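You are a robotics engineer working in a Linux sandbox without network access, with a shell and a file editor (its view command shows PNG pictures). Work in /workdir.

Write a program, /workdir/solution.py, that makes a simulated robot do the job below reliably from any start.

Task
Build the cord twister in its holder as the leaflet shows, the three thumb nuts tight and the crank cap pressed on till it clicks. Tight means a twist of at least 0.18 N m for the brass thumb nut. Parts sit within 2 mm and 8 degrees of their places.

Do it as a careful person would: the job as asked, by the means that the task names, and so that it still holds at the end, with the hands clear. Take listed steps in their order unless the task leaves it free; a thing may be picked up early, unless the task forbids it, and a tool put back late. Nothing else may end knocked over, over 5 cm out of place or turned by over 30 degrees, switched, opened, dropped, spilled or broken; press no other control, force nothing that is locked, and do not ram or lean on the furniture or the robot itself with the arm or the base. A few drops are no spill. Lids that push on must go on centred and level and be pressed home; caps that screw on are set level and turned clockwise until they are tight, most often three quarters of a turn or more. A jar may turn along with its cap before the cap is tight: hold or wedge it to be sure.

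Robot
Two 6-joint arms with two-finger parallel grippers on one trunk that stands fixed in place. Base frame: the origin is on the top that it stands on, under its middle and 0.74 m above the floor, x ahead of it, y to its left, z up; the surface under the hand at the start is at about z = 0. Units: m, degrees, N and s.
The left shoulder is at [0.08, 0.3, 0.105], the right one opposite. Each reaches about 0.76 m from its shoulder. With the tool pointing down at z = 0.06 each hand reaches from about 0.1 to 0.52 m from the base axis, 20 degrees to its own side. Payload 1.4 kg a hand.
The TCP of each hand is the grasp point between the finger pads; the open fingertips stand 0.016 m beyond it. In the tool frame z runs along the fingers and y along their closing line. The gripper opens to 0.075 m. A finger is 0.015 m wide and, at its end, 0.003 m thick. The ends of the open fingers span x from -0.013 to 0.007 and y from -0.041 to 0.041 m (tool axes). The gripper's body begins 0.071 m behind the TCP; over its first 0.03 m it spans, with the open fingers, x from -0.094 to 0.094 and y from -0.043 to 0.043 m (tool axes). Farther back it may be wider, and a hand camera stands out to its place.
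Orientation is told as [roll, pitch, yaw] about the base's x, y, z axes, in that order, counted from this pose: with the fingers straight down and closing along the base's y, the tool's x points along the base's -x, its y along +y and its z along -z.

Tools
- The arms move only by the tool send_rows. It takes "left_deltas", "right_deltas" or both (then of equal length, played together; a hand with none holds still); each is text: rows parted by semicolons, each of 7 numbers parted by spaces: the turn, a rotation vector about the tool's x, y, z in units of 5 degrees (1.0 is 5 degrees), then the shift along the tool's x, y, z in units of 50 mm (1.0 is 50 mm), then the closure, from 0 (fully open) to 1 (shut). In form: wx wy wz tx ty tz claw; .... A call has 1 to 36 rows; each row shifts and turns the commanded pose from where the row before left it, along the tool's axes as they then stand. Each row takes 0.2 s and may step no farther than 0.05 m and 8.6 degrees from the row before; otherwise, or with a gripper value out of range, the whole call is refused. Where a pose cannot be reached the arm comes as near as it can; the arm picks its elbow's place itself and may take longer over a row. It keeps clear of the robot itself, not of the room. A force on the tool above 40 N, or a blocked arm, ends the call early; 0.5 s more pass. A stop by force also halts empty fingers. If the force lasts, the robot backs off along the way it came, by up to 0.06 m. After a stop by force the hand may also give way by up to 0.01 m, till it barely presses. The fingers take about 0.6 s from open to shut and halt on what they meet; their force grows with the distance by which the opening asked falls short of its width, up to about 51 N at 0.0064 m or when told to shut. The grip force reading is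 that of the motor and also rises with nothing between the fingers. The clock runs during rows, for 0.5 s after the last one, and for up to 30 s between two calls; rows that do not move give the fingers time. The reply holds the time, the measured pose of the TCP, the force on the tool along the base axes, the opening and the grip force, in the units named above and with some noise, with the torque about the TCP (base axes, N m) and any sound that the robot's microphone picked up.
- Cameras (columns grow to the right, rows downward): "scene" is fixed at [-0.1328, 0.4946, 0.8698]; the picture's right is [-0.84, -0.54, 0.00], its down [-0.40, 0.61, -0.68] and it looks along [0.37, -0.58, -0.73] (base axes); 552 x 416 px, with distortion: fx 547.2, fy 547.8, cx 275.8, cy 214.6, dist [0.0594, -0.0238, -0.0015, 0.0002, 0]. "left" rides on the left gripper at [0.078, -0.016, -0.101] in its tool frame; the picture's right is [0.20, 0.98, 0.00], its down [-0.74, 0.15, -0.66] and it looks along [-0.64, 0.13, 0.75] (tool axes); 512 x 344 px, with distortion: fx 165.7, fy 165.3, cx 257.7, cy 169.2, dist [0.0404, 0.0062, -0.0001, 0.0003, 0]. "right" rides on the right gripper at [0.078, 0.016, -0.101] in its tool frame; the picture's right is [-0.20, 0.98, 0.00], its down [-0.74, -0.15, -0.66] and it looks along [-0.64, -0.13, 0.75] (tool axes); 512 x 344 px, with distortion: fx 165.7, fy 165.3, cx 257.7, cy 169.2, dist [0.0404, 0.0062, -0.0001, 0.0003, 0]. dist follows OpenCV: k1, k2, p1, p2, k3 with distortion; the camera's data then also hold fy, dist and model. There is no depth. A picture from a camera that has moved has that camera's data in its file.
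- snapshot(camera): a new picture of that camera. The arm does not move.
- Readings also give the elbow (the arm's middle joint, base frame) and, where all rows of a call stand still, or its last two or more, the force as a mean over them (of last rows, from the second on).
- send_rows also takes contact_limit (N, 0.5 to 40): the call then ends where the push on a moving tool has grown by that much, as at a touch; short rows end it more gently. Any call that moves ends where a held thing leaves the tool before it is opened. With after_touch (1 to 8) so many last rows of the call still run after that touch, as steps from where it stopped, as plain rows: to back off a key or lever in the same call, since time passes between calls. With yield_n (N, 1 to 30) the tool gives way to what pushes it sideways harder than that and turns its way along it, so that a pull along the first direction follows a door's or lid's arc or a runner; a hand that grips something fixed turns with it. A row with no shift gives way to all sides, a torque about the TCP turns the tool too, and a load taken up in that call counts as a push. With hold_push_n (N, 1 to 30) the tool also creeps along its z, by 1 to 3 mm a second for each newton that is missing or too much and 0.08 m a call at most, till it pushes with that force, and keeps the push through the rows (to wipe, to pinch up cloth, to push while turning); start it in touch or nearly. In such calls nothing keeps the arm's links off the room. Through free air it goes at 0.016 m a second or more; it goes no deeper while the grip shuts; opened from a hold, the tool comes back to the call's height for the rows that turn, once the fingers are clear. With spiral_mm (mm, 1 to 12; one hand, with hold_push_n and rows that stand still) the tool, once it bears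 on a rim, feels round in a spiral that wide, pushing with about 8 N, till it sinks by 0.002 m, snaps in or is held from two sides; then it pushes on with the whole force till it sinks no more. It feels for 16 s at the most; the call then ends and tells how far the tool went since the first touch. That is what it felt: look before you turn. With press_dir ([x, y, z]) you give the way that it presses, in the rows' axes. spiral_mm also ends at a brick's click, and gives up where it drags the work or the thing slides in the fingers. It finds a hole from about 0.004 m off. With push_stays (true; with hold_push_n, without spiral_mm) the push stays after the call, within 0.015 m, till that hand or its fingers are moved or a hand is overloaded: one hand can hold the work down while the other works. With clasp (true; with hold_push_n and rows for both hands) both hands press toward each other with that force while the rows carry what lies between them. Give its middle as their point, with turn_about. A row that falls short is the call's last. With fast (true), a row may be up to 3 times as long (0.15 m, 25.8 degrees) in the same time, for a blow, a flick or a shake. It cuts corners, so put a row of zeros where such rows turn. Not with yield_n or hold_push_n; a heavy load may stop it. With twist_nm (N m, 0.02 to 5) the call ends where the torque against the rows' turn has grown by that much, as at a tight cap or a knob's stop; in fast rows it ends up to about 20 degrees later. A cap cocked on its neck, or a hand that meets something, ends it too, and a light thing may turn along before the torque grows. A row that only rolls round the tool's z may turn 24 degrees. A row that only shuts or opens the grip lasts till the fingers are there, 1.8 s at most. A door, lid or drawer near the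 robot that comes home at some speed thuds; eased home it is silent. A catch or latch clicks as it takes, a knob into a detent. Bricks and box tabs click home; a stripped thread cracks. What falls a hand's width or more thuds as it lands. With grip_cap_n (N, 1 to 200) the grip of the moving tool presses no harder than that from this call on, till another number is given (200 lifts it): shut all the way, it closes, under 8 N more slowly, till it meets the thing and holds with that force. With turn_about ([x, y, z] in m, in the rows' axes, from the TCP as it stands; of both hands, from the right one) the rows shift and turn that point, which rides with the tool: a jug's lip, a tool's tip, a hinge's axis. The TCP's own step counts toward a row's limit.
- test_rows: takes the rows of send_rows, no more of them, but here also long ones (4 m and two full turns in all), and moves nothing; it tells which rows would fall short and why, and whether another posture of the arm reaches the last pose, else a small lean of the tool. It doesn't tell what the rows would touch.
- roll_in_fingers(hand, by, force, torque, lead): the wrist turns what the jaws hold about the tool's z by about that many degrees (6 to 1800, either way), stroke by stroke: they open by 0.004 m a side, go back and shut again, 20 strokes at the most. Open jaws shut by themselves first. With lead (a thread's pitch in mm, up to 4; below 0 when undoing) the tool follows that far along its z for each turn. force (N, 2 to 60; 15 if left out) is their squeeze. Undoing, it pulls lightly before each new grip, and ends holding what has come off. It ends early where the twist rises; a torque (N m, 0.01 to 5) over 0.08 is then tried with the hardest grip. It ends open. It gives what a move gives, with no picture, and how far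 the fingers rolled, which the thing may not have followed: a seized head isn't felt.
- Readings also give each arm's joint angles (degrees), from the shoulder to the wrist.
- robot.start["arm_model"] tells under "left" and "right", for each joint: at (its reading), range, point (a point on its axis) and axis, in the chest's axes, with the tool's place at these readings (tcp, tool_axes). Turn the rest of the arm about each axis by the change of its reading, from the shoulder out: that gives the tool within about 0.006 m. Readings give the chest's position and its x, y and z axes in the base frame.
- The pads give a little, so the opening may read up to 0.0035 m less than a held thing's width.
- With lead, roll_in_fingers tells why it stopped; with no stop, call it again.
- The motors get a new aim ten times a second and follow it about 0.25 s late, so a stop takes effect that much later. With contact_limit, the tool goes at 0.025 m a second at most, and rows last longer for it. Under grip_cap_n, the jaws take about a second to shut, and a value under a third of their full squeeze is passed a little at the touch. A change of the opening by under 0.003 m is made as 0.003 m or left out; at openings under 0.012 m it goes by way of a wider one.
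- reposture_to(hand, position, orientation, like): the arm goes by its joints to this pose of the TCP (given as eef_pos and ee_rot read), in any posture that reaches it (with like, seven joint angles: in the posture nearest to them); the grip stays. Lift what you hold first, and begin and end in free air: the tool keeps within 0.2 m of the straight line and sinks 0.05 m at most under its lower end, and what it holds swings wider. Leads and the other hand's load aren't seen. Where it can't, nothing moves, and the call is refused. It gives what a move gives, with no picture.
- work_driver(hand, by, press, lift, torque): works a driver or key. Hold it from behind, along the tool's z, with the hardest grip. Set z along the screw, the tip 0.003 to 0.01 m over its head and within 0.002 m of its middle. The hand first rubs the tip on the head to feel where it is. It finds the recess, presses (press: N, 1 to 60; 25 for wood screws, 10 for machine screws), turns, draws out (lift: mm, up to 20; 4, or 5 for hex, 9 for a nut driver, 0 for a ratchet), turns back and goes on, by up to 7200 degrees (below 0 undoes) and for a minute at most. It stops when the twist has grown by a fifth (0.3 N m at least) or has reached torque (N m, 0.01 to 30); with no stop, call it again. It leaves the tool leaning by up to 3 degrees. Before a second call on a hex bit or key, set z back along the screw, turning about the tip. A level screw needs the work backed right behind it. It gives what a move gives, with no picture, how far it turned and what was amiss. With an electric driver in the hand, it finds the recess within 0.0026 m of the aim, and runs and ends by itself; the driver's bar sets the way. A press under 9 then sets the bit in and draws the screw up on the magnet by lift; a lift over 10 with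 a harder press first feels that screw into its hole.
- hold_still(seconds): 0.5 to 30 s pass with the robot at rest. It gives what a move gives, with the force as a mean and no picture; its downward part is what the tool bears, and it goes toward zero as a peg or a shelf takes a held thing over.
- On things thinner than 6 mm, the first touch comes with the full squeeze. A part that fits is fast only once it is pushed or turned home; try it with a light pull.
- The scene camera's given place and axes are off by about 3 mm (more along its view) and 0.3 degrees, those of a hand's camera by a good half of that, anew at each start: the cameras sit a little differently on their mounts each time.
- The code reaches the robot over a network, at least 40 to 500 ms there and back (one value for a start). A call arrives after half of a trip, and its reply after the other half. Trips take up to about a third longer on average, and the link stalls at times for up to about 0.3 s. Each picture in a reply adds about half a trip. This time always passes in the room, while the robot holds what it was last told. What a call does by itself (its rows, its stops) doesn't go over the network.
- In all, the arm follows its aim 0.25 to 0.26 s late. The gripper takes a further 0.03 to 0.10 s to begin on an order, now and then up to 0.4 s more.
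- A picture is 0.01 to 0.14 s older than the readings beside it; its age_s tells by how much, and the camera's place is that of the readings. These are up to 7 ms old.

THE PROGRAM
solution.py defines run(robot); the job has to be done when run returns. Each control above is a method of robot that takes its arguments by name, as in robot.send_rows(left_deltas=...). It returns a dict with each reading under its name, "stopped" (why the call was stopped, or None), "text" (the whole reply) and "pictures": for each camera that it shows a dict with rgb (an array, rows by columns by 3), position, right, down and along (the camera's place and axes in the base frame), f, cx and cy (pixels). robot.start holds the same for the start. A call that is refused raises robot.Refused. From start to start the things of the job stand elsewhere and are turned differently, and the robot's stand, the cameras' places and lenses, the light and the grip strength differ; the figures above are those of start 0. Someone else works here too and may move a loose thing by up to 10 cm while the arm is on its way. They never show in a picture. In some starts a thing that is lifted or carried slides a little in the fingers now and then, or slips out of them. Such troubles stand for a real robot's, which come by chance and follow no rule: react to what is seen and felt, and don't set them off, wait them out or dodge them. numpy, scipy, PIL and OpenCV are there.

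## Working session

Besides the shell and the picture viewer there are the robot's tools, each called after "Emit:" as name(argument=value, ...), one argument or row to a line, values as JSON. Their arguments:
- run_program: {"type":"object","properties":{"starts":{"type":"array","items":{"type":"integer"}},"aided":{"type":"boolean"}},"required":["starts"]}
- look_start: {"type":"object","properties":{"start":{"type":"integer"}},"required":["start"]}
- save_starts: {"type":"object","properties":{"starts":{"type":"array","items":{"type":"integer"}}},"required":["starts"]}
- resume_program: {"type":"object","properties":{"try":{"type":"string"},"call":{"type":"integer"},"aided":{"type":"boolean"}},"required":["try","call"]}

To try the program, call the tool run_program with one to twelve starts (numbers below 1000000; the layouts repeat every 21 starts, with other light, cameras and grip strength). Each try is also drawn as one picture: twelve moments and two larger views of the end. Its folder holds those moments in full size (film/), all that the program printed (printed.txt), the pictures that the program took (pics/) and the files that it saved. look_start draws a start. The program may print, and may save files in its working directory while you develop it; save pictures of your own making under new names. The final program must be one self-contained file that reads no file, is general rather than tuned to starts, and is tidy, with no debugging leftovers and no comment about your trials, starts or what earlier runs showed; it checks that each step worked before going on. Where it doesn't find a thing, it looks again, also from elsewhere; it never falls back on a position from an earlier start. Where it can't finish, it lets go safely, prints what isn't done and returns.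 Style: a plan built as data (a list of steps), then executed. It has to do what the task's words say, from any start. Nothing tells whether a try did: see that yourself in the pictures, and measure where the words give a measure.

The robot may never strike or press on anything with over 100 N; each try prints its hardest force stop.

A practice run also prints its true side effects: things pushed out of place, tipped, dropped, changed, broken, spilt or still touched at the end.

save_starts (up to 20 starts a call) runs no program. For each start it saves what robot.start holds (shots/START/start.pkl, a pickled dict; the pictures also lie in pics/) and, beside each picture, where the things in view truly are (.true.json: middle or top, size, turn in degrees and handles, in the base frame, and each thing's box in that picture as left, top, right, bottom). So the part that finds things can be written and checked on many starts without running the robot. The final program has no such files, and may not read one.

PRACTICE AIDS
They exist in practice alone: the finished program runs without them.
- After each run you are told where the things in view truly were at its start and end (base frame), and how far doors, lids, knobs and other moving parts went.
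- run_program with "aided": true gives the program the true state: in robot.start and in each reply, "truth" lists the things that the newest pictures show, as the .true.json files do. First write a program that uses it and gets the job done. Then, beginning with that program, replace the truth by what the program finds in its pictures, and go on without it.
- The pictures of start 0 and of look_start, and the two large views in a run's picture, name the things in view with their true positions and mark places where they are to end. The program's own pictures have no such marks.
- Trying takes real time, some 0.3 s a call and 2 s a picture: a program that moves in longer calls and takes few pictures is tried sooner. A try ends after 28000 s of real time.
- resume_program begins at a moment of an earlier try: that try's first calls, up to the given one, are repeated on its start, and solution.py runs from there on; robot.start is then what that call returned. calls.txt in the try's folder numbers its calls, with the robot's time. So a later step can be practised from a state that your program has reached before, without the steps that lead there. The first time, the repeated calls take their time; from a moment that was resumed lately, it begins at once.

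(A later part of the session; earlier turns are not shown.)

```bash
cd /workdir; cat src/m_bench.py src/p_job.py
```

```text
# ---------------------------------------------------------------- the bench

PARKED = {"right": np.radians((-45, -40, 118, 50, 0, 0)), "left": np.radians((45, -40, 118, 50, 0, 0))}
SURVEY = {
    "right": ((-14, -24, 116, 80, 8, 46), (-26, 10, 88, 78, -10, 100), (-66, -24, 116, 72, 8, 98),
              (22, -2, 106, 48, -6, 110), (46, 30, 64, 78, -14, 112), (56, -26, 116, 72, 2, -56),
              (46, 34, 52, 80, 8, -12), (-24, -8, 118, 82, 34, -74), (-58, 38, 58, 70, 40, -80),
              (-40, 24, 74, 78, 20, -90), (-8, 16, 76, 80, -4, -112), (-22, 14, 80, 82, -4, -50),
              (-4, -18, 112, 78, -8, -40)),
    "left": ((-70, 46, 34, 82, 6, -82), (-64, -32, 120, 70, 2, 62), (-34, 10, 84, 82, 10, 114),
             (-28, 40, 56, 76, -42, 108), (-56, -20, 112, 74, -2, 24), (-30, 8, 88, 74, -4, -18),
             (-40, -8, 106, 74, 10, -58), (-28, 14, 84, 70, 16, -104), (-34, 4, 102, 40, 10, -108),
             (-52, 38, 58, 76, 32, -114), (-80, 24, 68, 82, 0, -94))}


SURE, LIKELY, FAINT = 0.64, 0.47, 0.3


class Bench:
    """The two arms and all that is known of what stands on the table."""

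    def __init__(self, robot):
        self.arms = [Arm(robot, side) for side in ("right", "left")]
        self.random = np.random.default_rng(0)
        self.origin, self.paddle, self.rack = WORLD, None, None
        self.room, self.supports, self.parts, self.views = [], [TABLE], [], []
        self.failed_grasps, self.last_seen = [], []

    def other(self, arm):
        return self.arms[arm is self.arms[0]]

    @property
    def free_arms(self):
        return [arm for arm in self.arms if not arm.held]

    def loose(self, kind=None):
        return [part for part in self.parts if not part.seated and part.kind in ((kind,) if kind else KINDS)]

    def missing(self):
        return [kind for kind in KINDS if sum(part.kind is kind for part in self.parts) < kind.count]

    def solids(self, without=None):
        """All that stands on the table, with the arms that hold something; without a given part and the arm that holds it."""
        things = [part.solids for part in self.parts if part is not without]
        things += [arm.solids() for arm in self.arms if arm.held and arm.held is not without]
        return np.array(sum(things, self.room + self.supports))

    def obstacles(self, arm):
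        """What an arm must keep clear of; while parts are missing, also the space that they might take."""
        unknown = [block(WORLD, (0, 900), (-900, 900), (0, 45))] if self.missing() else []
        if DRIVE in self.missing() or PINION in self.missing():
            unknown.append(block(self.origin, (-200, 200), (80, 480), (0, 90)))
        return np.array([*self.solids(arm.held), *unknown])

    def park(self, arm):
        if not arm.held and arm.effort(PARKED[arm.side]) > 0.15:
            arm.travel(PARKED[arm.side], np.r_[self.obstacles(arm), self.other(arm).solids()])

    def go(self, arm, q, load=None, rest=1):
        """Moves an arm to joint positions, with the other one out of its way."""
        self.park(self.other(arm))
        arm.travel(q, np.r_[self.obstacles(arm), self.other(arm).solids()], load, rest)

    def look(self, arm):
        view = arm.look()
        view.arm_solids = np.array(self.other(arm).solids())
        return view

    def look_at(self, target, distance, elevations, unlike=(), along=None, arms=None, part=None):
        """Takes a picture of a point, or of a part there: from a side other than those of the given views, or along an axis."""
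        choices, hiding = [], self.solids(part)[signed_distance(self.solids(part), target) > 3 * MM]
        for arm in arms or self.free_arms:
            q, eyes = arm.viewpoints(target, (distance, distance + 0.09), elevations)
            sights = unit(eyes - target)
            cost = 0.25 * arm.effort(q) + 8 * norm(eyes - target) + 0.6 * (arm.effort(PARKED[arm.side]) < 0.1)
            cost += sum(3 * ramp(angle_between(sights, view.eye - target), 70 * DEG, 0) ** 2 for view in unlike)
            cost += 0 if along is None else 5 * (1 - np.abs(sights @ along))
            solids = self.obstacles(arm)
            for some in np.array_split(np.argsort(cost), 1 + len(cost) // 32):
                clear = [k for k in some[arm.clearance(q[some], solids) > 14 * MM] if in_sight(hiding, eyes[k], target[None], 6 * MM)[0]]
                if clear:
                    choices.append((cost[clear[0]], arm, q[clear[0]]))
                    break
        if not choices:
            return []
        _, arm, q = min(choices, key=lambda choice: choice[0])
        self.go(arm, q, rest=2)
        return [self.look(arm)]

    def look_around(self, target, distance, *elevations):
        """Takes pictures of a point from different sides, one for each range of elevations."""
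        views = []
        for some in elevations:
            views += self.look_at(target, distance, some, views)
        return views

    def survey(self):
        """Looks over the table with both hands, finds the paddle and the boards, and learns where the arms truly are."""
        for arm in self.arms:
            arm.follow([arm.q - (0, 14 * DEG, 0, 0, 0, 0), PARKED[arm.side]])
        for arm in self.arms:
            for q in np.radians(SURVEY[arm.side]):
                arm.follow([q], rest=2)
                self.views.append(self.look(arm))
            arm.follow([PARKED[arm.side]])
        self.find_origin()
        for arm in self.arms:
            close = []
            for elevations in ((55, 85), (35, 55), (25, 40), (45, 70), (25, 45)):
                close += self.look_at(place(self.origin, DECK * MM * UP), 0.11, elevations, close, arms=[arm])
            self.views += close
        self.anchor(Survey(self.arms, self.views), (2, 1.5, 1, 0.7, 0.6, 0.5, 0.4))
        self.find_boards()

    def find_origin(self):
        survey = Survey(self.arms, self.views)
        survey.adjust((8, 6, 4, 3, 2, 1.5, 1, 0.7))
        self.origin, match = find_paddle(self.views)
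        if match < 0.5:
            raise Unfinished("the paddle was not found in its holder")
        survey.carry(pose(position=-self.origin[2, 3] * UP))
        self.origin[2, 3] = 0
        for tolerances in ((3, 2, 2), (1.5, 1), (1, 0.7)):
            self.anchor(survey, tolerances)
        self.room, self.supports = room_solids(self.origin), [TABLE] + holder_solids(self.origin)

    def anchor(self, survey, tolerances):
        """Ties the views to the paddle's edges, then turns the whole solution so that the arms' feet are where they belong."""
        solids = PADDLE.solids(self.origin)
        survey.adjust(tolerances, lambda view, tolerance: paddle_equations(view, self.origin, solids, tolerance))
        right, left = (arm.foot + arm.errors[6:9] for arm in self.arms)
        motion = pose(position=BASE_X * EX) @ inverse(flat_pose(*(right + left)[:2] / 2, math.atan2(right[0] - left[0], left[1] - right[1])))
        survey.carry(motion)
        self.origin = motion @ self.origin
        self.paddle = Part(PADDLE, self.origin, seated=True)
        self.parts = [self.paddle]

    def find_boards(self):
        """Learns each camera's colour cast from the grey table, and finds the loose boards beside the holder."""
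        ground = level_grid((0.12, 0.2), (-0.35, 0.2), 6 * MM).reshape(-1, 3)
        for arm in self.arms:
            shown = [(view, view.project(ground[view.local(ground)[:, 2] > 0])) for view in self.views if view.arm is arm]
            colours = np.concatenate([sample(view.rgb, pixels[view.shows(pixels)]) for view, pixels in shown])
            arm.tint = np.median(colours / colours[:, 1:2].clip(1), 0)
        self.room, self.supports = room_solids(self.origin), [TABLE] + holder_solids(self.origin)
        for kind in (TRAY, RACK):
            views = nearest_views(self.views, place(self.origin, kind.heart + 0.06 * UP), self.solids(), 12)
            self.rack = fit_edges(kind, self.origin, views, self.solids(), (8, 8, 6, 4, 3, 2, 1.5, 1), spread((20, 20, 0.05), (0.05, 0.05, 8)))[0]
            self.supports += kind.solids(self.rack)

    def admit(self, part):
        """Takes a found part into stock, unless it is known already or there are enough better ones of its kind."""
        alike = [other for other in self.parts if other.kind.lead.colour == part.kind.lead.colour]
        if part.score > FAINT and all(signed_distance(other.solids, part.heart).min() > MM for other in alike):
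            self.parts.append(part)
            if sum(other.kind is part.kind for other in self.parts) > part.kind.count:
                self.parts.remove(min(self.loose(part.kind), key=lambda other: other.score))

    def search(self, views):
        """Finds missing parts in some views, and looks closely at the doubtful finds."""
        def wanted():
            return {kind.lead.colour for kind in self.missing() + [part.kind for part in self.loose() if part.score < LIKELY]}

        bearers = self.supports + [solid for part in self.parts if part.seated for solid in part.solids]
        leads = colour_leads(views, lying_places(self.origin, self.solids(), bearers), sorted(wanted()), self.solids()) if wanted() else []
        for vote, colour, point in leads:
            if colour in wanted() and vote > 0.2 and all(signed_distance(part.solids, point).min() > 4 * MM for part in self.parts):
                self.admit(identify(colour, point, views, self.solids()))
        for part in sorted(self.loose(), key=lambda part: part.heart[1]):
            if part.score < LIKELY and part in self.parts:
                self.inspect(part, views)

    def inspect(self, part, views=()):
        """Looks at a part from close by and recognises it anew. Gives what was found, if anything."""
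        close, found = [], part
        for heights in (((55, 88), (30, 55)), ((25, 45), (40, 70))):
            for elevations in heights:
                along = found.frame[:3, 2] if found.kind is CAP and elevations is heights[0] else None
                elevations = elevations if along is None else (25, 88)
                close += self.look_at(part.heart, 0.09 + 1.2 * part.kind.size, elevations, close, along, part=part)
            found = identify(part.kind.lead.colour, part.heart, [*close, *views], self.solids(part))
            if found.score > SURE or found.score < FAINT / 2:
                break
        self.parts.remove(part)
        found.inspected = True
        if found.score > (FAINT + LIKELY) / 2:
            found.score = max(found.score, LIKELY)
            self.admit(found)
        if part.kind in self.missing() and part.score >= LIKELY:
            self.last_seen.append(part.heart)
        return found if found in self.parts else None

    def seek_near(self):
        """Looks for parts around the places from which they have gone."""
        for place_seen in self.last_seen[:]:
            self.last_seen.pop(0)
            if self.missing():
                self.search(self.look_around(place_seen * (1, 1, 0) + 0.09 * UP, 0.15, (65, 88), (45, 88), (45, 88), (35, 70)))

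    def seek(self, kinds):
        """Looks for missing parts low under the paddle, then all over the table."""
        spots = place(self.origin, level_grid((-0.19, 0.2), (-0.29, 0.33), 0.15, 20 * MM)).reshape(-1, 3)
        middle = place(self.origin, 18 * MM * UP)
        stations = [(middle, 0.13, *[(12, 30)] * 4)] + [(spot, 0.17, *[(35, 85)] * 3) for spot in sorted(spots, key=lambda spot: norm(spot - middle))]
        for station in stations:
            if set(kinds) & set(self.missing()):
                self.search(self.look_around(*station))

    def resting_places(self, part, more_tilts=(), count=260):
        """Frames in which a part could be put down: on free table or, if small, on the rack's high step."""
        kind, random, solids = part.kind, self.random, self.solids(part)
        tilts = [tilt for tilt in kind.rests if tilt < 180 or part.frame[2, 2] < -0.7] + [90] * (90 in kind.rests) + list(more_tilts)
        turns = axis_turn(2, random.uniform(0, 2 * math.pi, count)) @ axis_turn(1, np.radians(random.choice(tilts, count)))
        spots = place(self.origin, random.uniform((-0.22, -0.28, 0), (-0.13, 0.32, 0), (count, 3)))
        if kind.size < 0.02:
            spots[::3] = place(self.rack, random.choice(RACK_SPOTS, len(spots[::3])) * MM)
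        frames = pose(turns, spots - turns @ kind.middle)
        frames[:, 2, 3] += spots[:, 2] - place(frames, kind.points)[..., 2].min(1)
        around = signed_distance(solids, place(frames, kind.middle))
        around[signed_distance(solids, spots - MM * UP) < 0] = np.inf
        return frames[around.min(1) > kind.size + 12 * MM]


# ---------------------------------------------------------------- the job

@dataclass(frozen=True)
class Seat:
    """Where a part belongs (mm, in the holder's frame), how far over that it first meets its mate, and how it gets home."""

    kind: Kind
    at: tuple
    z: float
    mouth: float
    method: callable
    force: float = 2
    yaws: tuple = tuple(range(0, 360, 15))
    headroom: float = 10
    sweep: float = 0

    @property
    def rise(self):
        return self.mouth + self.headroom

    def frames(self, origin):
        return origin @ pose(axis_turn(2, np.radians(self.yaws)), np.array([*self.at, self.z]) * MM)

    def has(self, part, origin):
        frames = self.frames(origin)
        if part.kind is self.kind and part.kind.either_way_up:
            part.frame = realigned(part.kind, frames[0], part.frame)
        steps = np.abs(difference(part.frame, frames))
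        upright = tilt_of(part.frame) < 8 * DEG if part.kind.round else steps[:, 3:].max(1).min() < (2 if part.kind is PADDLE else 8) * DEG
        return part.kind is self.kind and steps[0, :3].max() < 3.5 * MM and upright


class Job(Bench):
    """The steps of the job. Each one checks its result, and may be begun again after a trouble."""

    def __init__(self, robot):
        super().__init__(robot)
        self.handling, self.lifted, self.pinion_phase = None, None, 0.0

    def begin(self, move):
        self.handling = Handling(self, move)
        return self.handling

    def recover(self):
        if self.handling:
            self.handling.abandon()
        self.handling = None

    def find_parts(self):
        self.search(self.views)
        self.seek(KINDS)

    def make_sure(self, kinds):
        """Looks closely at the loose parts that were seen poorly or lie oddly, and seeks those that are gone."""
        for searches in range(4):
            for part in self.loose():
                odd = np.abs(tilt_of(part.frame) / DEG - np.array(part.kind.rests)).min() > 6
                if part.kind in kinds and part in self.parts and not part.inspected and (odd or part.score < SURE or part.kind is CAP):
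                    self.inspect(part)
            lacking = [kind for kind in kinds if not self.loose(kind)]
            if self.last_seen:
                self.seek_near()
            elif lacking and searches < 3:
                self.seek(lacking)
            else:
                break

    def near_holder(self):
        return [part for part in self.loose() if norm((part.heart - self.origin[:3, 3])[:2]) < 0.12 + part.kind.size]

    def grasp_cost(self, part, *without, extra=()):
        """How hard a part is to take, if some others were gone or some more solids were there."""
        things = [other.solids for other in self.parts if other is not part and other not in without]
        return Planner(self, part, np.array(sum(things, [*self.room, *self.supports, *extra]))).grasp_cost()

    def locate_paddle(self):
        """Finds the paddle anew after it has been let go, and notes whether it sits in its holder."""
        paddle = self.paddle
        views = self.look_around(paddle.heart, 0.16, (60, 88), (35, 60), (35, 60))
        guesses = paddle.frame, find_paddle(views, 9, 180)[0]
        fits = [fit_edges(PADDLE, guess, views, self.solids(paddle), (6, 4) + FINE, spread(6, 6)) for guess in guesses]
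        paddle.frame = max(fits, key=lambda fit: fit[1])[0]
        step = np.abs(difference(paddle.frame, self.origin))
        if norm(step[:2]) < 3.5 * MM and step[2] < 2 * MM and norm(step[3:5]) < 1.5 * DEG and step[5] < 4 * DEG:
            self.origin = paddle.frame = flat_pose(*paddle.frame[:2, 3], yaw_of(paddle.frame))
            paddle.seated = True

    def take_paddle(self):
        """Lifts the paddle by its handle, unless a hand holds it already."""
        if self.lifted and self.lifted.arm.opening < 2 * MM:
            self.lifted.abandon()
            self.lifted = None
        if not self.lifted:
            if not self.paddle.seated:
                self.locate_paddle()
            self.paddle.confirmed, planner = True, Planner(self, self.paddle)
            move = best_move(self.paddle, planner.takes, planner.holds(self.origin[None], PADDLE_SEAT.rise * MM))
            if not move:
                raise Trouble("the paddle cannot be lifted")
            self.begin(replace(move, way_up=PADDLE_SEAT.rise * MM * UP)).take()
            self.lifted, self.handling = self.handling, None

    def lift_paddle(self):
        """Takes the paddle aside if a part is trapped under it, or may be hidden there."""
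        trapped = (self.grasp_cost(part) > max(6, 3 + self.grasp_cost(part, self.paddle)) for part in self.near_holder())
        if self.paddle.seated and not self.missing() and not any(trapped):
            return
        self.take_paddle()
        self.lifted.hold_aside()
        views = self.look_around(place(self.origin, 20 * MM * UP), 0.13, (60, 88), (40, 70), (40, 70))
        self.search(views)
        for part in self.near_holder():
            found = identify(part.kind.lead.colour, part.heart, views, self.solids(part))
            if found.score > SURE:
                self.parts.remove(part)
                self.admit(found)

    def clear_holder(self):
        """Moves away the parts that could hardly be taken from beside the finished twister."""
        twister = [*PADDLE.solids(self.origin), post(self.origin, 66, (DECK, 106)), post(self.origin, 8, (DECK, 135))]
        for _ in range(14):
            self.make_sure({part.kind for part in self.near_holder()})
            costs = {part: (self.grasp_cost(part), self.grasp_cost(part, extra=twister)) for part in self.near_holder()}
            hemmed = [part for part, (now, later) in costs.items() if later > max(4, now + 1.5) or (later > 12 and self.lifted)]
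            if not hemmed:
                break
            self.move_away(min(hemmed, key=lambda part: costs[part][0]))

    def replace_paddle(self):
        if self.paddle.seated:
            return
        self.take_paddle()
        self.lifted.carry(PADDLE_SEAT.rise, False)
        self.lifted.slide_in(PADDLE_SEAT)
        self.lifted.release()
        self.lifted = None
        self.locate_paddle()
        if not self.paddle.seated:
            raise Trouble("the paddle does not sit in its holder")

    def relay(self, move):
        self.begin(move).take()
        self.handling.lay_down()
        self.handling = None

    def move_away(self, part):
        move = Planner(self, part).towards(next(seat for seat in SEATS if seat.kind is part.kind), False)[0]
        if move:
            self.relay(move)
        else:
            self.shove(part)

    def shove(self, part):
        push = Planner(self, part).shove()
        if not push:
            raise Trouble(f"a {part.kind.name} cannot be reached where it lies")
        arm, (above, start, end, away), shift = push
        arm.set_jaws(0)
        self.go(arm, arm.joints(above))
        part.score, part.inspected, part.confirmed = LIKELY, False, False
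        try:
            arm.settle(start, 1.5 * MM)
            arm.glide(end, 4 * MM)
            part.frame = shifted(part.frame, shift)
        finally:
            arm.glide(shifted(arm.tool, away[:3, 3] - end[:3, 3]))

    def make_room(self, part):
        """Takes away a neighbour that hems a part in, or else pushes the part itself."""
        for other in self.loose():
            near = other is not part and norm(other.heart - part.heart) < part.kind.size + other.kind.size + 50 * MM
            if near and self.grasp_cost(part, other) < min(8, self.grasp_cost(part) - 3) and self.grasp_cost(other) < 8:
                return self.move_away(other)
        self.shove(part)

    def fit(self, seat):
        """Brings a loose part of the right kind into a seat, by way of the table if it has to be turned over."""
        for _ in range(6):
            self.make_sure([seat.kind])
            parts = sorted(self.loose(seat.kind), key=lambda part: -part.score)
            if not parts:
                raise Unfinished(f"a {seat.kind.name} was not found")
            for part in parts:
                if seat.has(part, self.origin):
                    part.frame, part.seated = min(seat.frames(self.origin), key=lambda frame: norm(difference(frame, part.frame))), True
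                    return
            plans = (Planner(self, part).towards(seat) for part in parts)
            move, direct = next((plan for plan in plans if plan[0]), (None, False))
            if not move:
                self.make_room(parts[0])
            elif direct:
                self.begin(move).take()
                return self.bring_home(seat)
            else:
                self.relay(move)
        raise Trouble(f"no good hold was found for a {seat.kind.name}")

    def bring_home(self, seat):
        handling = self.handling
        for tries_left in (2, 1, 0):
            try:
                handling.carry(seat.rise)
                seat.method(handling, seat)
                break
            except Stuck:
                if not tries_left:
                    raise
                handling.withdraw(seat.rise)
        handling.release()
        handling.confirm()
        self.handling = None

    def align_pinions(self):
        """Turns the pinions till their teeth stand alike, so that the drive gear can mesh with all three."""
        pinions = [part for part in self.parts if part.kind is PINION]
        for _ in range(6):
            views = self.look_at(place(self.origin, 77 * MM * UP), 0.12, (78, 90))
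            for view in views:
                register(view, self.origin, [], self.solids())
            if not views:
                continue
            phases = np.array([tooth_phase(PINION, pose(self.origin[:3, :3], part.frame[:3, 3]), views, self.solids(part))[0] for part in pinions])
            middle = min(phases, key=lambda phase: np.abs(wrap(phases - phase, 30 * DEG)).sum())
            offsets = wrap(phases - middle, 30 * DEG)
            if np.ptp(offsets) < 7 * DEG:
                self.pinion_phase = middle + (offsets.max() + offsets.min()) / 2
                return
            worst = np.abs(offsets).argmax()
            self.spin(pinions[worst], np.delete(offsets, worst).mean() - offsets[worst])
        raise Trouble("the pinions' teeth could not be aligned")

    def spin(self, part, angle):
        planner = Planner(self, part)
        for holds in planner.takes:
            holds.costs += awkwardness(holds.arm, holds.frames @ flat_pose(0, 0, 1.5 * angle) @ holds.hands[:, None])
            holds.costs[holds.grips != part.kind.grips[1]] = np.inf
        move = planner.pick_up()
        if not move:
            raise Trouble(f"a {part.kind.name} cannot be turned")
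        handling = self.begin(move)
        handling.grasp()
        first = handling.spin
        handling.sweep(0, angle, 0)
        handling.sweep(angle, 2 * angle + first - handling.spin, 0)
        handling.release()
        self.handling = None

    def fit_drive(self, seat):
        self.make_sure([DRIVE])
        if all(norm((part.heart - self.origin[:3, 3])[:2]) > DECK_RADIUS * MM for part in self.loose(DRIVE)):
            self.align_pinions()
        self.fit(seat)

    def tighten(self, seat):
        frame = seat.frames(self.origin)[0]
        part = min((part for part in self.parts if part.kind is NUT), key=lambda part: norm(part.heart - frame[:3, 3]))
        part.frame = frame
        move, stroke = max((widest_stroke(arm, part, self.solids(part)) for arm in self.arms), key=lambda choice: choice[1])
        if stroke < 60 * DEG:
            raise Unfinished("there is no room to turn a thumb nut")
        self.begin(move).screw_down(stroke)
        self.handling.confirm()
        self.handling = None

    def stand_clear(self):
        for arm in self.arms:
            self.park(arm)

    def give_up(self):
        """Puts down what the hands hold and takes them away, as far as that can be done."""
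        for action in (self.recover, self.recover, *[self.replace_paddle] * bool(self.lifted), self.stand_clear):
            with contextlib.suppress(Trouble, Unfinished, ValueError):
                action()


@dataclass(frozen=True)
class Step:
    name: str
    action: callable
    seat: Seat = None


PADDLE_SEAT = Seat(PADDLE, (0, 0), 0, 9, Handling.slide_in, yaws=(0,), headroom=16)
BUSH_SEATS = [Seat(BUSH, tuple(at), 51, 8, Handling.slip_in, force=8) for at in BUSH_HOLES]
PINION_SEATS = [Seat(PINION, tuple(at), 31.5, 36, Handling.slip_in, yaws=tuple(range(0, 360, 30))) for at in BUSH_HOLES]
DRIVE_SEAT = Seat(DRIVE, (0, 0), 51, 9, Handling.mesh_in, force=3, headroom=23)
SPACER_SEATS = [Seat(SPACER, tuple(at), DECK, 47, Handling.slip_in) for at in STUDS]
COVER_SEAT = Seat(COVER, (0, 0), 87, 44, Handling.steer_down, force=3, yaws=(0, 120, 240), headroom=12)
NUT_STARTS = [Seat(NUT, tuple(at), 97.5, 8.5, Handling.slip_in) for at in STUDS]
NUT_SEATS = [replace(seat, z=92) for seat in NUT_STARTS]
CRANK_SEAT = Seat(CRANK, (0, 0), 110, 21, Handling.turn_in, force=4, yaws=(-90,), headroom=12, sweep=100)
CAP_SEAT = Seat(CAP, (0, 0), 122, 9, Handling.click_on)
SEATS = (*BUSH_SEATS, *PINION_SEATS, DRIVE_SEAT, *SPACER_SEATS, COVER_SEAT, *NUT_STARTS, CRANK_SEAT, CAP_SEAT)

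PLAN = (
    Step("survey the table", Job.survey),
    Step("find the parts", Job.find_parts),
    Step("lift the paddle off parts under it", Job.lift_paddle),
    Step("clear the holder", Job.clear_holder),
    Step("paddle in its holder", Job.replace_paddle),
    *(Step(f"bush {k + 1}", Job.fit, seat) for k, seat in enumerate(BUSH_SEATS)),
    *(Step(f"pinion {k + 1}", Job.fit, seat) for k, seat in enumerate(PINION_SEATS)),
    Step("drive gear", Job.fit_drive, DRIVE_SEAT),
    *(Step(f"spacer {k + 1}", Job.fit, seat) for k, seat in enumerate(SPACER_SEATS)),
    Step("cover", Job.fit, COVER_SEAT),
    *(Step(f"thumb nut {k + 1} on its stud", Job.fit, seat) for k, seat in enumerate(NUT_STARTS)),
    *(Step(f"thumb nut {k + 1} tight", Job.tighten, seat) for k, seat in enumerate(NUT_SEATS)),
    Step("crank", Job.fit, CRANK_SEAT),
    Step("crank cap", Job.fit, CAP_SEAT),
    Step("hands clear", Job.stand_clear),
)
TRIES = 8


def carry_out(job, step):
    for _ in range(TRIES):
        try:
            job.recover()
            return step.action(job, step.seat) if step.seat else step.action(job)
        except (Trouble, ValueError) as trouble:
            print(f"{step.name}: {trouble}")
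    raise Unfinished("it went wrong too often")


def run(robot):
    job = Job(robot)
    for done, step in enumerate(PLAN):
        try:
            carry_out(job, step)
        except Unfinished as reason:
            job.give_up()
            print(f"Stopped at '{step.name}': {reason}. Not done: " + ", ".join(left.name for left in PLAN[done:-1]) + ".")
            return
    print("The cord twister is built.")
```

```bash
cd /workdir; cat src/n_work.py
```

```text
# ---------------------------------------------------------------- handling one part

FINE = (2.5, 1.6, 1, 0.7, 0.5)
PRESENT = 0.35
NUT_TURNS, TIGHT = 6.3, 0.25


class Stuck(Trouble):
    """A held part did not go into its seat."""


def realigned(kind, old, new):
    """A part's new frame, spun like the old one if its spin cannot be seen."""
    if not kind.round:
        return new
    if new[:3, 2] @ old[:3, 2] < 0:
        new = new @ pose(TOOL_DOWN, kind.height * UP)
    return pose(shortest_turn(old[:3, 2], new[:3, 2]) @ old[:3, :3], new[:3, 3])


class Handling:
    """One arm bringing one part to a goal frame. Heights and misses are in mm from that goal."""

    def __init__(self, bench, move):
        self.bench, self.move, self.arm, self.part, self.kind = bench, move, move.arm, move.part, move.part.kind
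        self.hand, self.goal = move.hand, move.goal
        self.offset, self.doubt, self.retreat = np.zeros(3), np.eye(3), None

    @property
    def around(self):
        return self.bench.solids(self.part)

    @property
    def frame(self):
        """Where the held part is, by the joints and by what the last picture added to them."""
        return shifted(self.arm.tool, self.offset) @ inverse(self.hand)

    @property
    def load(self):
        return Cloud(place(inverse(self.hand), self.kind.points))

    @property
    def spin(self):
        """How far the hand is turned from the goal; clockwise it may be over half a turn."""
        return wrap(yaw_of(self.frame) - yaw_of(self.goal) + 2) - 2

    def tool_at(self, height, spin=0.0):
        return shifted(self.goal @ flat_pose(0, 0, spin) @ self.hand, height * MM * UP)

    def reach(self):
        arm, move = self.arm, self.move
        if arm.opening > move.opening + 2 * MM:
            arm.set_jaws(move.opening)
        self.bench.go(arm, arm.joints(shifted(move.start @ move.hand, move.way_in)))
        if arm.opening < move.opening - 2 * MM:
            arm.set_jaws(move.opening)

    def grasp(self):
        """Goes to the part, makes sure that it is still there, and closes on it."""
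        arm, kind, move, part, bench = self.arm, self.kind, self.move, self.part, self.bench
        self.reach()
        view = bench.look(arm)
        doubt = spread((2, 2, 0.3), (0.3, 0.3, 3) if abs(part.frame[2, 2]) > 0.999 else 1.5)
        frame = realigned(kind, move.start, fit_edges(kind, part.frame, [view], self.around, FINE, doubt)[0])
        if not (part.confirmed or part.seated) and colour_overlap(kind, frame[None], [view], self.around)[0] < PRESENT:
            found = bench.inspect(part)
            if found:
                found.confirmed = norm(found.heart - part.heart) < 3 * MM
            raise Trouble(f"a {kind.name} was not seen where it had been")
        pick = frame @ move.hand
        self.retreat = shifted(pick, move.way_in)
        arm.glide(shifted(pick, 0.25 * move.way_in), 12 * MM)
        arm.settle(pick)
        arm.set_jaws(0, grip_cap_n=200)
        if not -5.5 * MM < arm.opening - move.grip.width * MM < 2.5 * MM:
            raise Trouble(f"the fingers missed a {kind.name}")
        held = inverse(arm.tool) @ frame
        held[:3, :3] = shortest_turn(held[:3, 2], held[:3, 2] * (1, 0, 1)) @ held[:3, :3]
        held[1, 3] -= place(held, np.array([move.grip.x, 0, np.mean(move.grip.z)]) * MM)[1]
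        self.hand = inverse(held)

    def take(self):
        self.grasp()
        self.arm.held, self.part.seated, self.retreat = self.part, False, None
        self.arm.glide(shifted(self.arm.tool, self.move.way_up), 6 * MM)

    def sight(self):
        """A picture from the hand, tied to the paddle if that is in its holder."""
        arm, bench = self.arm, self.bench
        view = bench.look(arm)
        if bench.paddle.seated:
            marks = [part for part in bench.parts if part.seated and part.kind in (COVER, SPACER) and part is not self.part]
            register(view, bench.origin, marks, np.r_[self.around, self.kind.solids(self.frame)])
            self.offset = (view.pose @ inverse(arm.mount))[:3, 3] - arm.tool[:3, 3]
        return view

    def miss(self, look=True):
        if look:
            self.sight()
        return (self.frame[:3, 3] - self.goal[:3, 3]) / MM

    def measure(self):
        """Finds how the part sits in the fingers; it may have slid or swung there."""
        kind, view, tool = self.kind, self.sight(), shifted(self.arm.tool, self.offset)
        axes, upright = np.kron(np.eye(2), tool[:3, :3]), spread((0, 0, 1.5), (0, 0, 0 if kind.round else 1.5))
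        fits = [fit_edges(kind, self.frame, [view], self.around, FINE, axes @ spread((1, 0.6, 1), (0.7, 2.8, 0.7)) @ axes.T + upright)]
        for swing in (0, -12, 12):
            guess = turned_about(self.frame, place(tool, 8 * MM * UP), swing * DEG * tool[:3, 1])
            wide = axes @ spread((5, 0.6, 5), (0.7, 10, 0.7)) @ axes.T + upright
            frame, score, doubt = fit_edges(kind, guess, [view], self.around, (8, 6, 4) + FINE, wide)
            fits.append((frame, score - 0.08, doubt))
        frame, _, doubt = max(fits, key=lambda fit: fit[1])
        frame = realigned(kind, self.frame, frame)
        lever = np.c_[np.eye(3), np.cross(np.eye(3), frame[:3, 3] - place(frame, kind.heart)).T] / MM
        self.hand, self.doubt = inverse(frame) @ tool, lever @ doubt @ lever.T
        return view

    def carry(self, rise, strict=True):
        """Brings the part over its goal and measures it there."""
        arm = self.arm
        self.bench.go(arm, arm.joints(self.tool_at(rise)), self.load)
        if arm.opening < 2 * MM:
            raise Trouble(f"a {self.kind.name} has left the fingers")
        self.measure()
        if strict and arm.clearance(np.nan_to_num(arm.joints(self.tool_at(0))), self.around)[0] < -1.5 * MM:
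            raise Trouble(f"a {self.kind.name} has slid too far in the fingers")
        arm.trim = 0.8 * (arm.true_pose(arm.told_joints(arm.command))[:3, 3] - arm.tool[:3, 3]) - self.offset

    def hold_aside(self):
        """Holds the part level and high on the arm's own side."""
        arm, draw = self.arm, self.bench.random.uniform
        frames = pose(axis_turn(2, draw(-2, 2, 600)), arm.foot + draw((0.1, -0.35, 0.03), (0.4, 0.35, 0.15), (600, 3)))
        q = arm.joints(frames[arm.sign * (self.goal[1, 3] - frames[:, 1, 3]) > 0.34] @ self.hand)
        q = q[arm.slack(q) > 8 * DEG]
        q = q[arm.clearance(q, self.bench.obstacles(arm), load=self.load) > 25 * MM]
        if not len(q):
            raise Trouble(f"there is no room to hold the {self.kind.name}")
        self.bench.go(arm, q[arm.effort(q).argmin()], self.load)
        self.part.frame = self.frame

    def hover(self, *heights, look=True):
        """Comes down over the goal in steps, making up for the joints' sag and friction at each."""
        for height in heights:
            self.arm.glide(self.tool_at(height), 4 * MM, rest=1)
            self.arm.trim = self.arm.trim - 0.7 * (self.miss(look) - height * UP) * MM

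    def aim(self, height, force=0.0, spin=0.0, aside=(0, 0, 0)):
        return self.arm.aim(shifted(self.tool_at(height, spin), np.multiply(aside, MM)), -force * UP, inverse(self.hand)[:3, 3])

    def press(self, height, force=0.0):
        goal = self.aim(height, force)
        self.arm.move([*between(self.arm.command, goal, 2.5 * MM), goal, goal])

    def arc(self, start, end, height, force, step):
        """The poses that turn the hand about the goal's axis."""
        return [self.aim(height, force, spin) for spin in np.linspace(start, end, 1 + max(1, math.ceil(abs(end - start) / step)))[1:]]

    def sweep(self, start, end, height, force=0.0, step=3 * DEG):
        self.arm.move(self.arc(start, end, height, force, step))

    def stir(self, height, force, size):
        """Rubs the part round on what it has met."""
        ring = [self.aim(height, force, size * DEG * math.sin(1.5 * angle), size * heading(angle)) for angle in np.arange(17) * math.pi / 4]
        self.arm.move([*between(self.arm.command, ring[0], 2.5 * MM), *ring[1:], *[self.aim(height, force)] * 2])

    def feel_in(self, mouth, taps=20, reach=0.9):
        """Taps the part on the mouth of its seat, each time where it most likely fits, until it sinks in."""
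        arm, random = self.arm, self.bench.random
        self.hover(mouth + 8, mouth + 5)
        errors = random.multivariate_normal(np.zeros(3), 1.5 * self.doubt + 0.3 * np.eye(3), 3000)
        weights = np.ones(len(errors))
        for tap in range(taps):
            weights /= weights.sum()
            choices = -errors[random.choice(len(errors), 150, p=weights), :2]
            gaps = choices[:, None] + errors[:, :2]
            aim = np.r_[choices[(np.exp(-dot(gaps, gaps) / 2) @ weights).argmax()], -weights @ errors[:, 2]]
            rows = [self.aim(mouth + height, force, aside=aim) for height, force in
                    ((5, 0), (5, 0), (3.2, 0), (1.6, 0), (0, 0), (-0.6, 0.8), (-1.2, 1.6), (-1.8, 2.5), (-1.8, 2.5))]
            arm.move([*between(arm.command, rows[0], 4 * MM), *rows[1:]])
            miss = self.miss() - mouth * UP
            if miss[2] < aim[2] - 2.5:
                arm.move([self.aim(mouth - depth, 2, aside=(*miss[:2], aim[2])) for depth in (3.5, 5, 6.5, 6.5, 6.5)])
                miss = self.miss(False) - mouth * UP
                if miss[2] < aim[2] - 5:
                    self.hand = inverse(self.goal) @ shifted(self.tool_at(0), np.r_[miss[:2], aim[2]] * MM)
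                    return
            if abs(miss[2] - aim[2]) > 2.5:
                errors = errors * 1.2 - (miss[2] - aim[2]) * UP
            weights *= 1 - 0.85 * ramp(norm((errors + miss)[:, :2]), reach + 0.4, reach - 0.4)
            weights *= (np.exp(-(errors[:, 2] + miss[2]) ** 2) + 0.02) ** (0.2 if tap else 1)
            arm.trim = arm.trim + 0.5 * (aim - miss) * (1, 1, 0) * MM
        raise Stuck(f"a {self.kind.name} did not find its seat")

    def lower(self, end=0.0, force=2.0, step=10.0, steer=0.0):
        """Lowers the part in steps to a height and presses it there, stirring it wherever it sticks."""
        start = self.miss(False)[2]
        for height in np.linspace(start, end, 2 + int(max(start - end, 0) / step))[1:]:
            last = height == end
            self.press(height, force * last)
            for stirs in range(4):
                miss = self.miss(steer > 0 or last)
                self.arm.trim = self.arm.trim - steer * miss * (1, 1, 0) * MM
                if miss[2] < height + (2.5 if last and not stirs else 4):
                    break
                if stirs == 3:
                    raise Stuck(f"a {self.kind.name} stuck {miss[2]:.0f} mm over its seat")
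                self.stir(height, force + stirs, 1 + stirs)

    def withdraw(self, rise):
        if norm(self.miss(False)[:2]) < 20 and self.miss(False)[2] < rise:
            self.arm.glide(shifted(self.arm.tool, (rise - self.miss(False)[2]) * MM * UP), 3 * MM)

    def release(self):
        arm, tool = self.arm, self.arm.tool
        arm.trim = np.zeros(3)
        arm.glide(tool)
        arm.set_jaws(self.move.grip.width * MM + LET_GO)
        arm.held, self.part.frame, self.retreat = None, self.goal, shifted(tool, self.move.way_out)
        arm.glide(self.retreat)
        self.retreat = None

    def confirm(self):
        """Checks by sight that the released part is at its goal."""
        self.hand = inverse(self.goal) @ shifted(self.arm.tool, self.offset)
        view = self.sight()
        frame = fit_edges(self.kind, self.goal, [view], self.around, FINE, spread((0.3, 0.3, 3), 0.5))[0]
        if abs(frame[2, 3] - self.goal[2, 3]) > 4 * MM or colour_overlap(self.kind, frame[None], [view], self.around)[0] < PRESENT:
            raise Trouble(f"a {self.kind.name} was not seen in its seat")
        self.part.seated = True

    def lay_down(self):
        """Puts the held part on the free spot that is its goal, and sees how it has come to lie."""
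        self.carry(RELAY_RISE / MM, False)
        self.hover(6, look=False)
        room = self.arm.clearance(np.nan_to_num(self.arm.joints(self.tool_at(0))), self.around)[0]
        self.arm.glide(self.tool_at(max(-0.5, -room / MM)), 3 * MM, rest=1)
        self.release()
        part, view = self.part, self.bench.look(self.arm)
        frame = fit_edges(self.kind, self.goal, [view], self.around, (4,) + FINE, spread((4, 4, 0.5), (3, 3, 8)))[0]
        found = appraised(self.kind, realigned(self.kind, self.goal, frame), [view], self.around, FINE, spread(0.5, 1))
        part.frame, part.confirmed = realigned(self.kind, self.goal, found.frame), False
        part.inspected = found.score > SURE and norm(part.heart - place(self.goal, self.kind.heart)) < 5 * MM
        part.score = found.score if part.inspected else LIKELY

    def abandon(self):
        """Empties the hand after a trouble, and leaves the part to be looked at again."""
        arm, part, bench = self.arm, self.part, self.bench
        if arm.held and arm.opening > 2 * MM:
            self.withdraw(60 if self.kind in (SPACER, COVER, PINION) else 30)
            bench.failed_grasps.append(self.move.start @ self.move.hand)
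            frames = np.concatenate([like_frames(self.kind, frame, 2) for frame in bench.resting_places(part, (0,))])
            holds = Holds(arm, self.kind, frames, self.around, RELAY_RISE, choices=(self.hand[None], np.array([self.move.grip]), np.zeros(1)))
            holds.costs += 4 * (0 not in self.kind.rests) * (frames[:, 2, 2] > 0.99)
            move = best_move(part, [holds], [holds])
            self.goal = move.goal if move else self.move.start
            self.move = replace(self.move, way_out=move.way_out if move else self.move.way_in)
            return self.lay_down()
        if arm.held:
            arm.held, part.frame = None, self.goal if norm(self.miss(False)[:2]) < 10 else at_rest(self.kind, self.frame, self.around)
            arm.glide(shifted(arm.tool, 10 * MM * UP))
        elif self.retreat is not None:
            bench.failed_grasps.append(self.move.start @ self.move.hand)
            arm.set_jaws(max(self.move.opening, arm.opening + LET_GO))
            retreat, self.retreat = self.retreat, None
            arm.glide(retreat)
        if not part.seated:
            part.score, part.inspected, part.confirmed = LIKELY, False, False

    # how each kind of part is brought home

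    def slip_in(self, seat):
        self.feel_in(seat.mouth)
        self.lower(force=seat.force)

    def slide_in(self, seat):
        """Sets the paddle down nose first, slides it up to the holder's front lips, and lowers its handle into the fork."""
        level = self.goal
        ahead, tipped = level[:3, 0], turned_about(level, place(level, 50 * MM * UP), 2 * DEG * level[:3, 1])
        self.goal = shifted(tipped, -7 * MM * ahead)
        try:
            self.hover(18, 13, 10, look=False)
            self.press(3, 2)
            self.arm.move([self.aim(3, 2, aside=way * ahead) for way in (3, 6, 9, 12, 14)]
                          + [self.aim(2, 3, 3 * DEG * math.sin(phase), 13 * ahead) for phase in np.arange(25) * math.pi / 6])
        finally:
            self.goal = level
        self.arm.move([self.aim(height, 3, aside=way * ahead) for height, way in ((1, 4), (0, 2), (0, 0), (0, -1), (0, -1))])

    def steer_down(self, seat):
        self.hover(seat.mouth + 10, seat.mouth + 7, seat.mouth + 4)
        self.lower(force=seat.force, step=3.5, steer=0.4)

    def mesh_in(self, seat):
        """Turns the drive gear's teeth to the gaps of the pinions', and tries round about that until it sinks."""
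        view, goal = self.sight(), self.goal
        wanted = 7.5 * DEG - self.bench.pinion_phase / 2 + yaw_of(self.bench.origin)
        spin = wrap(wanted - yaw_of(goal) - tooth_phase(DRIVE, self.frame, [view], self.around)[0], 15 * DEG)
        for tried, offset in enumerate((0, -2, 2, 0, -4, 4, -1, 1, -6, 6)):
            self.goal = shifted(goal @ flat_pose(0, 0, spin + offset * DEG), min(tried, 2) * 0.6 * MM * heading(2.4 * tried))
            self.hover(*(seat.mouth + np.array([14, 10, 6.5, 3])))
            self.press(seat.mouth - 1, 1.5)
            if self.miss()[2] > seat.mouth - 3:
                self.stir(seat.mouth - 1, 2.5, 1.5)
            if self.miss(False)[2] < seat.mouth - 3:
                return self.lower(force=seat.force)
        raise Stuck("the drive gear did not mesh")

    def turn_in(self, seat):
        """Sets the crank on the shaft and turns it to and fro until it drops on the square."""
        arm = self.arm
        self.feel_in(seat.mouth)
        self.lower(11, 2)

        def cost(end):
            tools = np.array([self.tool_at(6, spin) for spin in np.linspace(0, end, 8)])
            return (awkwardness(arm, tools) + tightness(arm.clearance(np.nan_to_num(arm.joints(tools)), self.around) + MM)).max()

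        end = min((seat.sweep * DEG, -seat.sweep * DEG), key=cost)
        if cost(end) == np.inf:
            raise Trouble("there is no room to turn the crank")
        height, spin = self.miss(False)[2], 0.0
        for stage in np.abs((np.arange(1, 31) + 5) % 10 - 5):
            if self.miss(False)[2] < 7:
                break
            self.sweep(spin, end * stage / 5, height, 3)
            spin = end * stage / 5
        self.sweep(spin, 0, self.miss(False)[2], 1, 4 * DEG)
        self.lower(force=seat.force)

    def click_on(self, seat):
        self.arm.clicked = False
        self.feel_in(seat.mouth, 25, 0.6)
        self.lower(1.5, 3)
        for force in (6, 9, 13, 17, 21):
            self.press(0, force)
            if self.arm.clicked:
                return self.press(0, force + 2)
        raise Stuck("the cap did not click")

    def screw_down(self, stroke):
        """Runs a nut down its stud with a light grip that slips once it is snug, and tightens it with a firm one."""
        arm, twists = self.arm, []
        self.reach()
        self.sight()
        self.retreat, arm.trim = self.tool_at(20), -self.offset
        self.hover(8, 3, 0, look=False)
        for turns in (NUT_TURNS, 1, 2, 3):
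            for _ in range(math.ceil(2 * math.pi * turns / stroke)):
                arm.move([*self.regrip(), *self.arc(0, -stroke, 0, 1, 21 * DEG), self.aim(0, 1, -stroke)], fast=True, grip_cap_n=14)
                if not 20 * MM < arm.opening < 30 * MM:
                    raise Trouble("the fingers missed a thumb nut")
                twists.append(arm.twist)
                arm.trim = arm.trim - 0.3 * (self.miss(False)[2] + 1) * MM * UP
            arm.move(self.regrip(), fast=True, grip_cap_n=46)
            if self.tighten(stroke, np.median(twists[:8])):
                return self.release()
        raise Trouble("a thumb nut did not get tight")

    def regrip(self):
        """The steps that let go of a nut, turn the hand back and close it again."""
        return [self.aim(0, 0, self.spin), NUT_OPENING, *self.arc(self.spin, 0, 0, 0, 21 * DEG), self.aim(0), 0.0]

    def tighten(self, stroke, free):
        """Turns a nut on with a grip that slips before the thread would strip. Tells whether it got tight."""
        twists = []
        for spin in np.arange(6 * DEG, stroke, 4 * DEG):
            self.arm.move([self.aim(0, 0, -spin)] * 2)
            twists.append(self.arm.twist - free)
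            if sum(twist > TIGHT for twist in twists) >= 3:
                return True
            if len(twists) > 10 and max(twists) < TIGHT / 2:
                break
        return False
```

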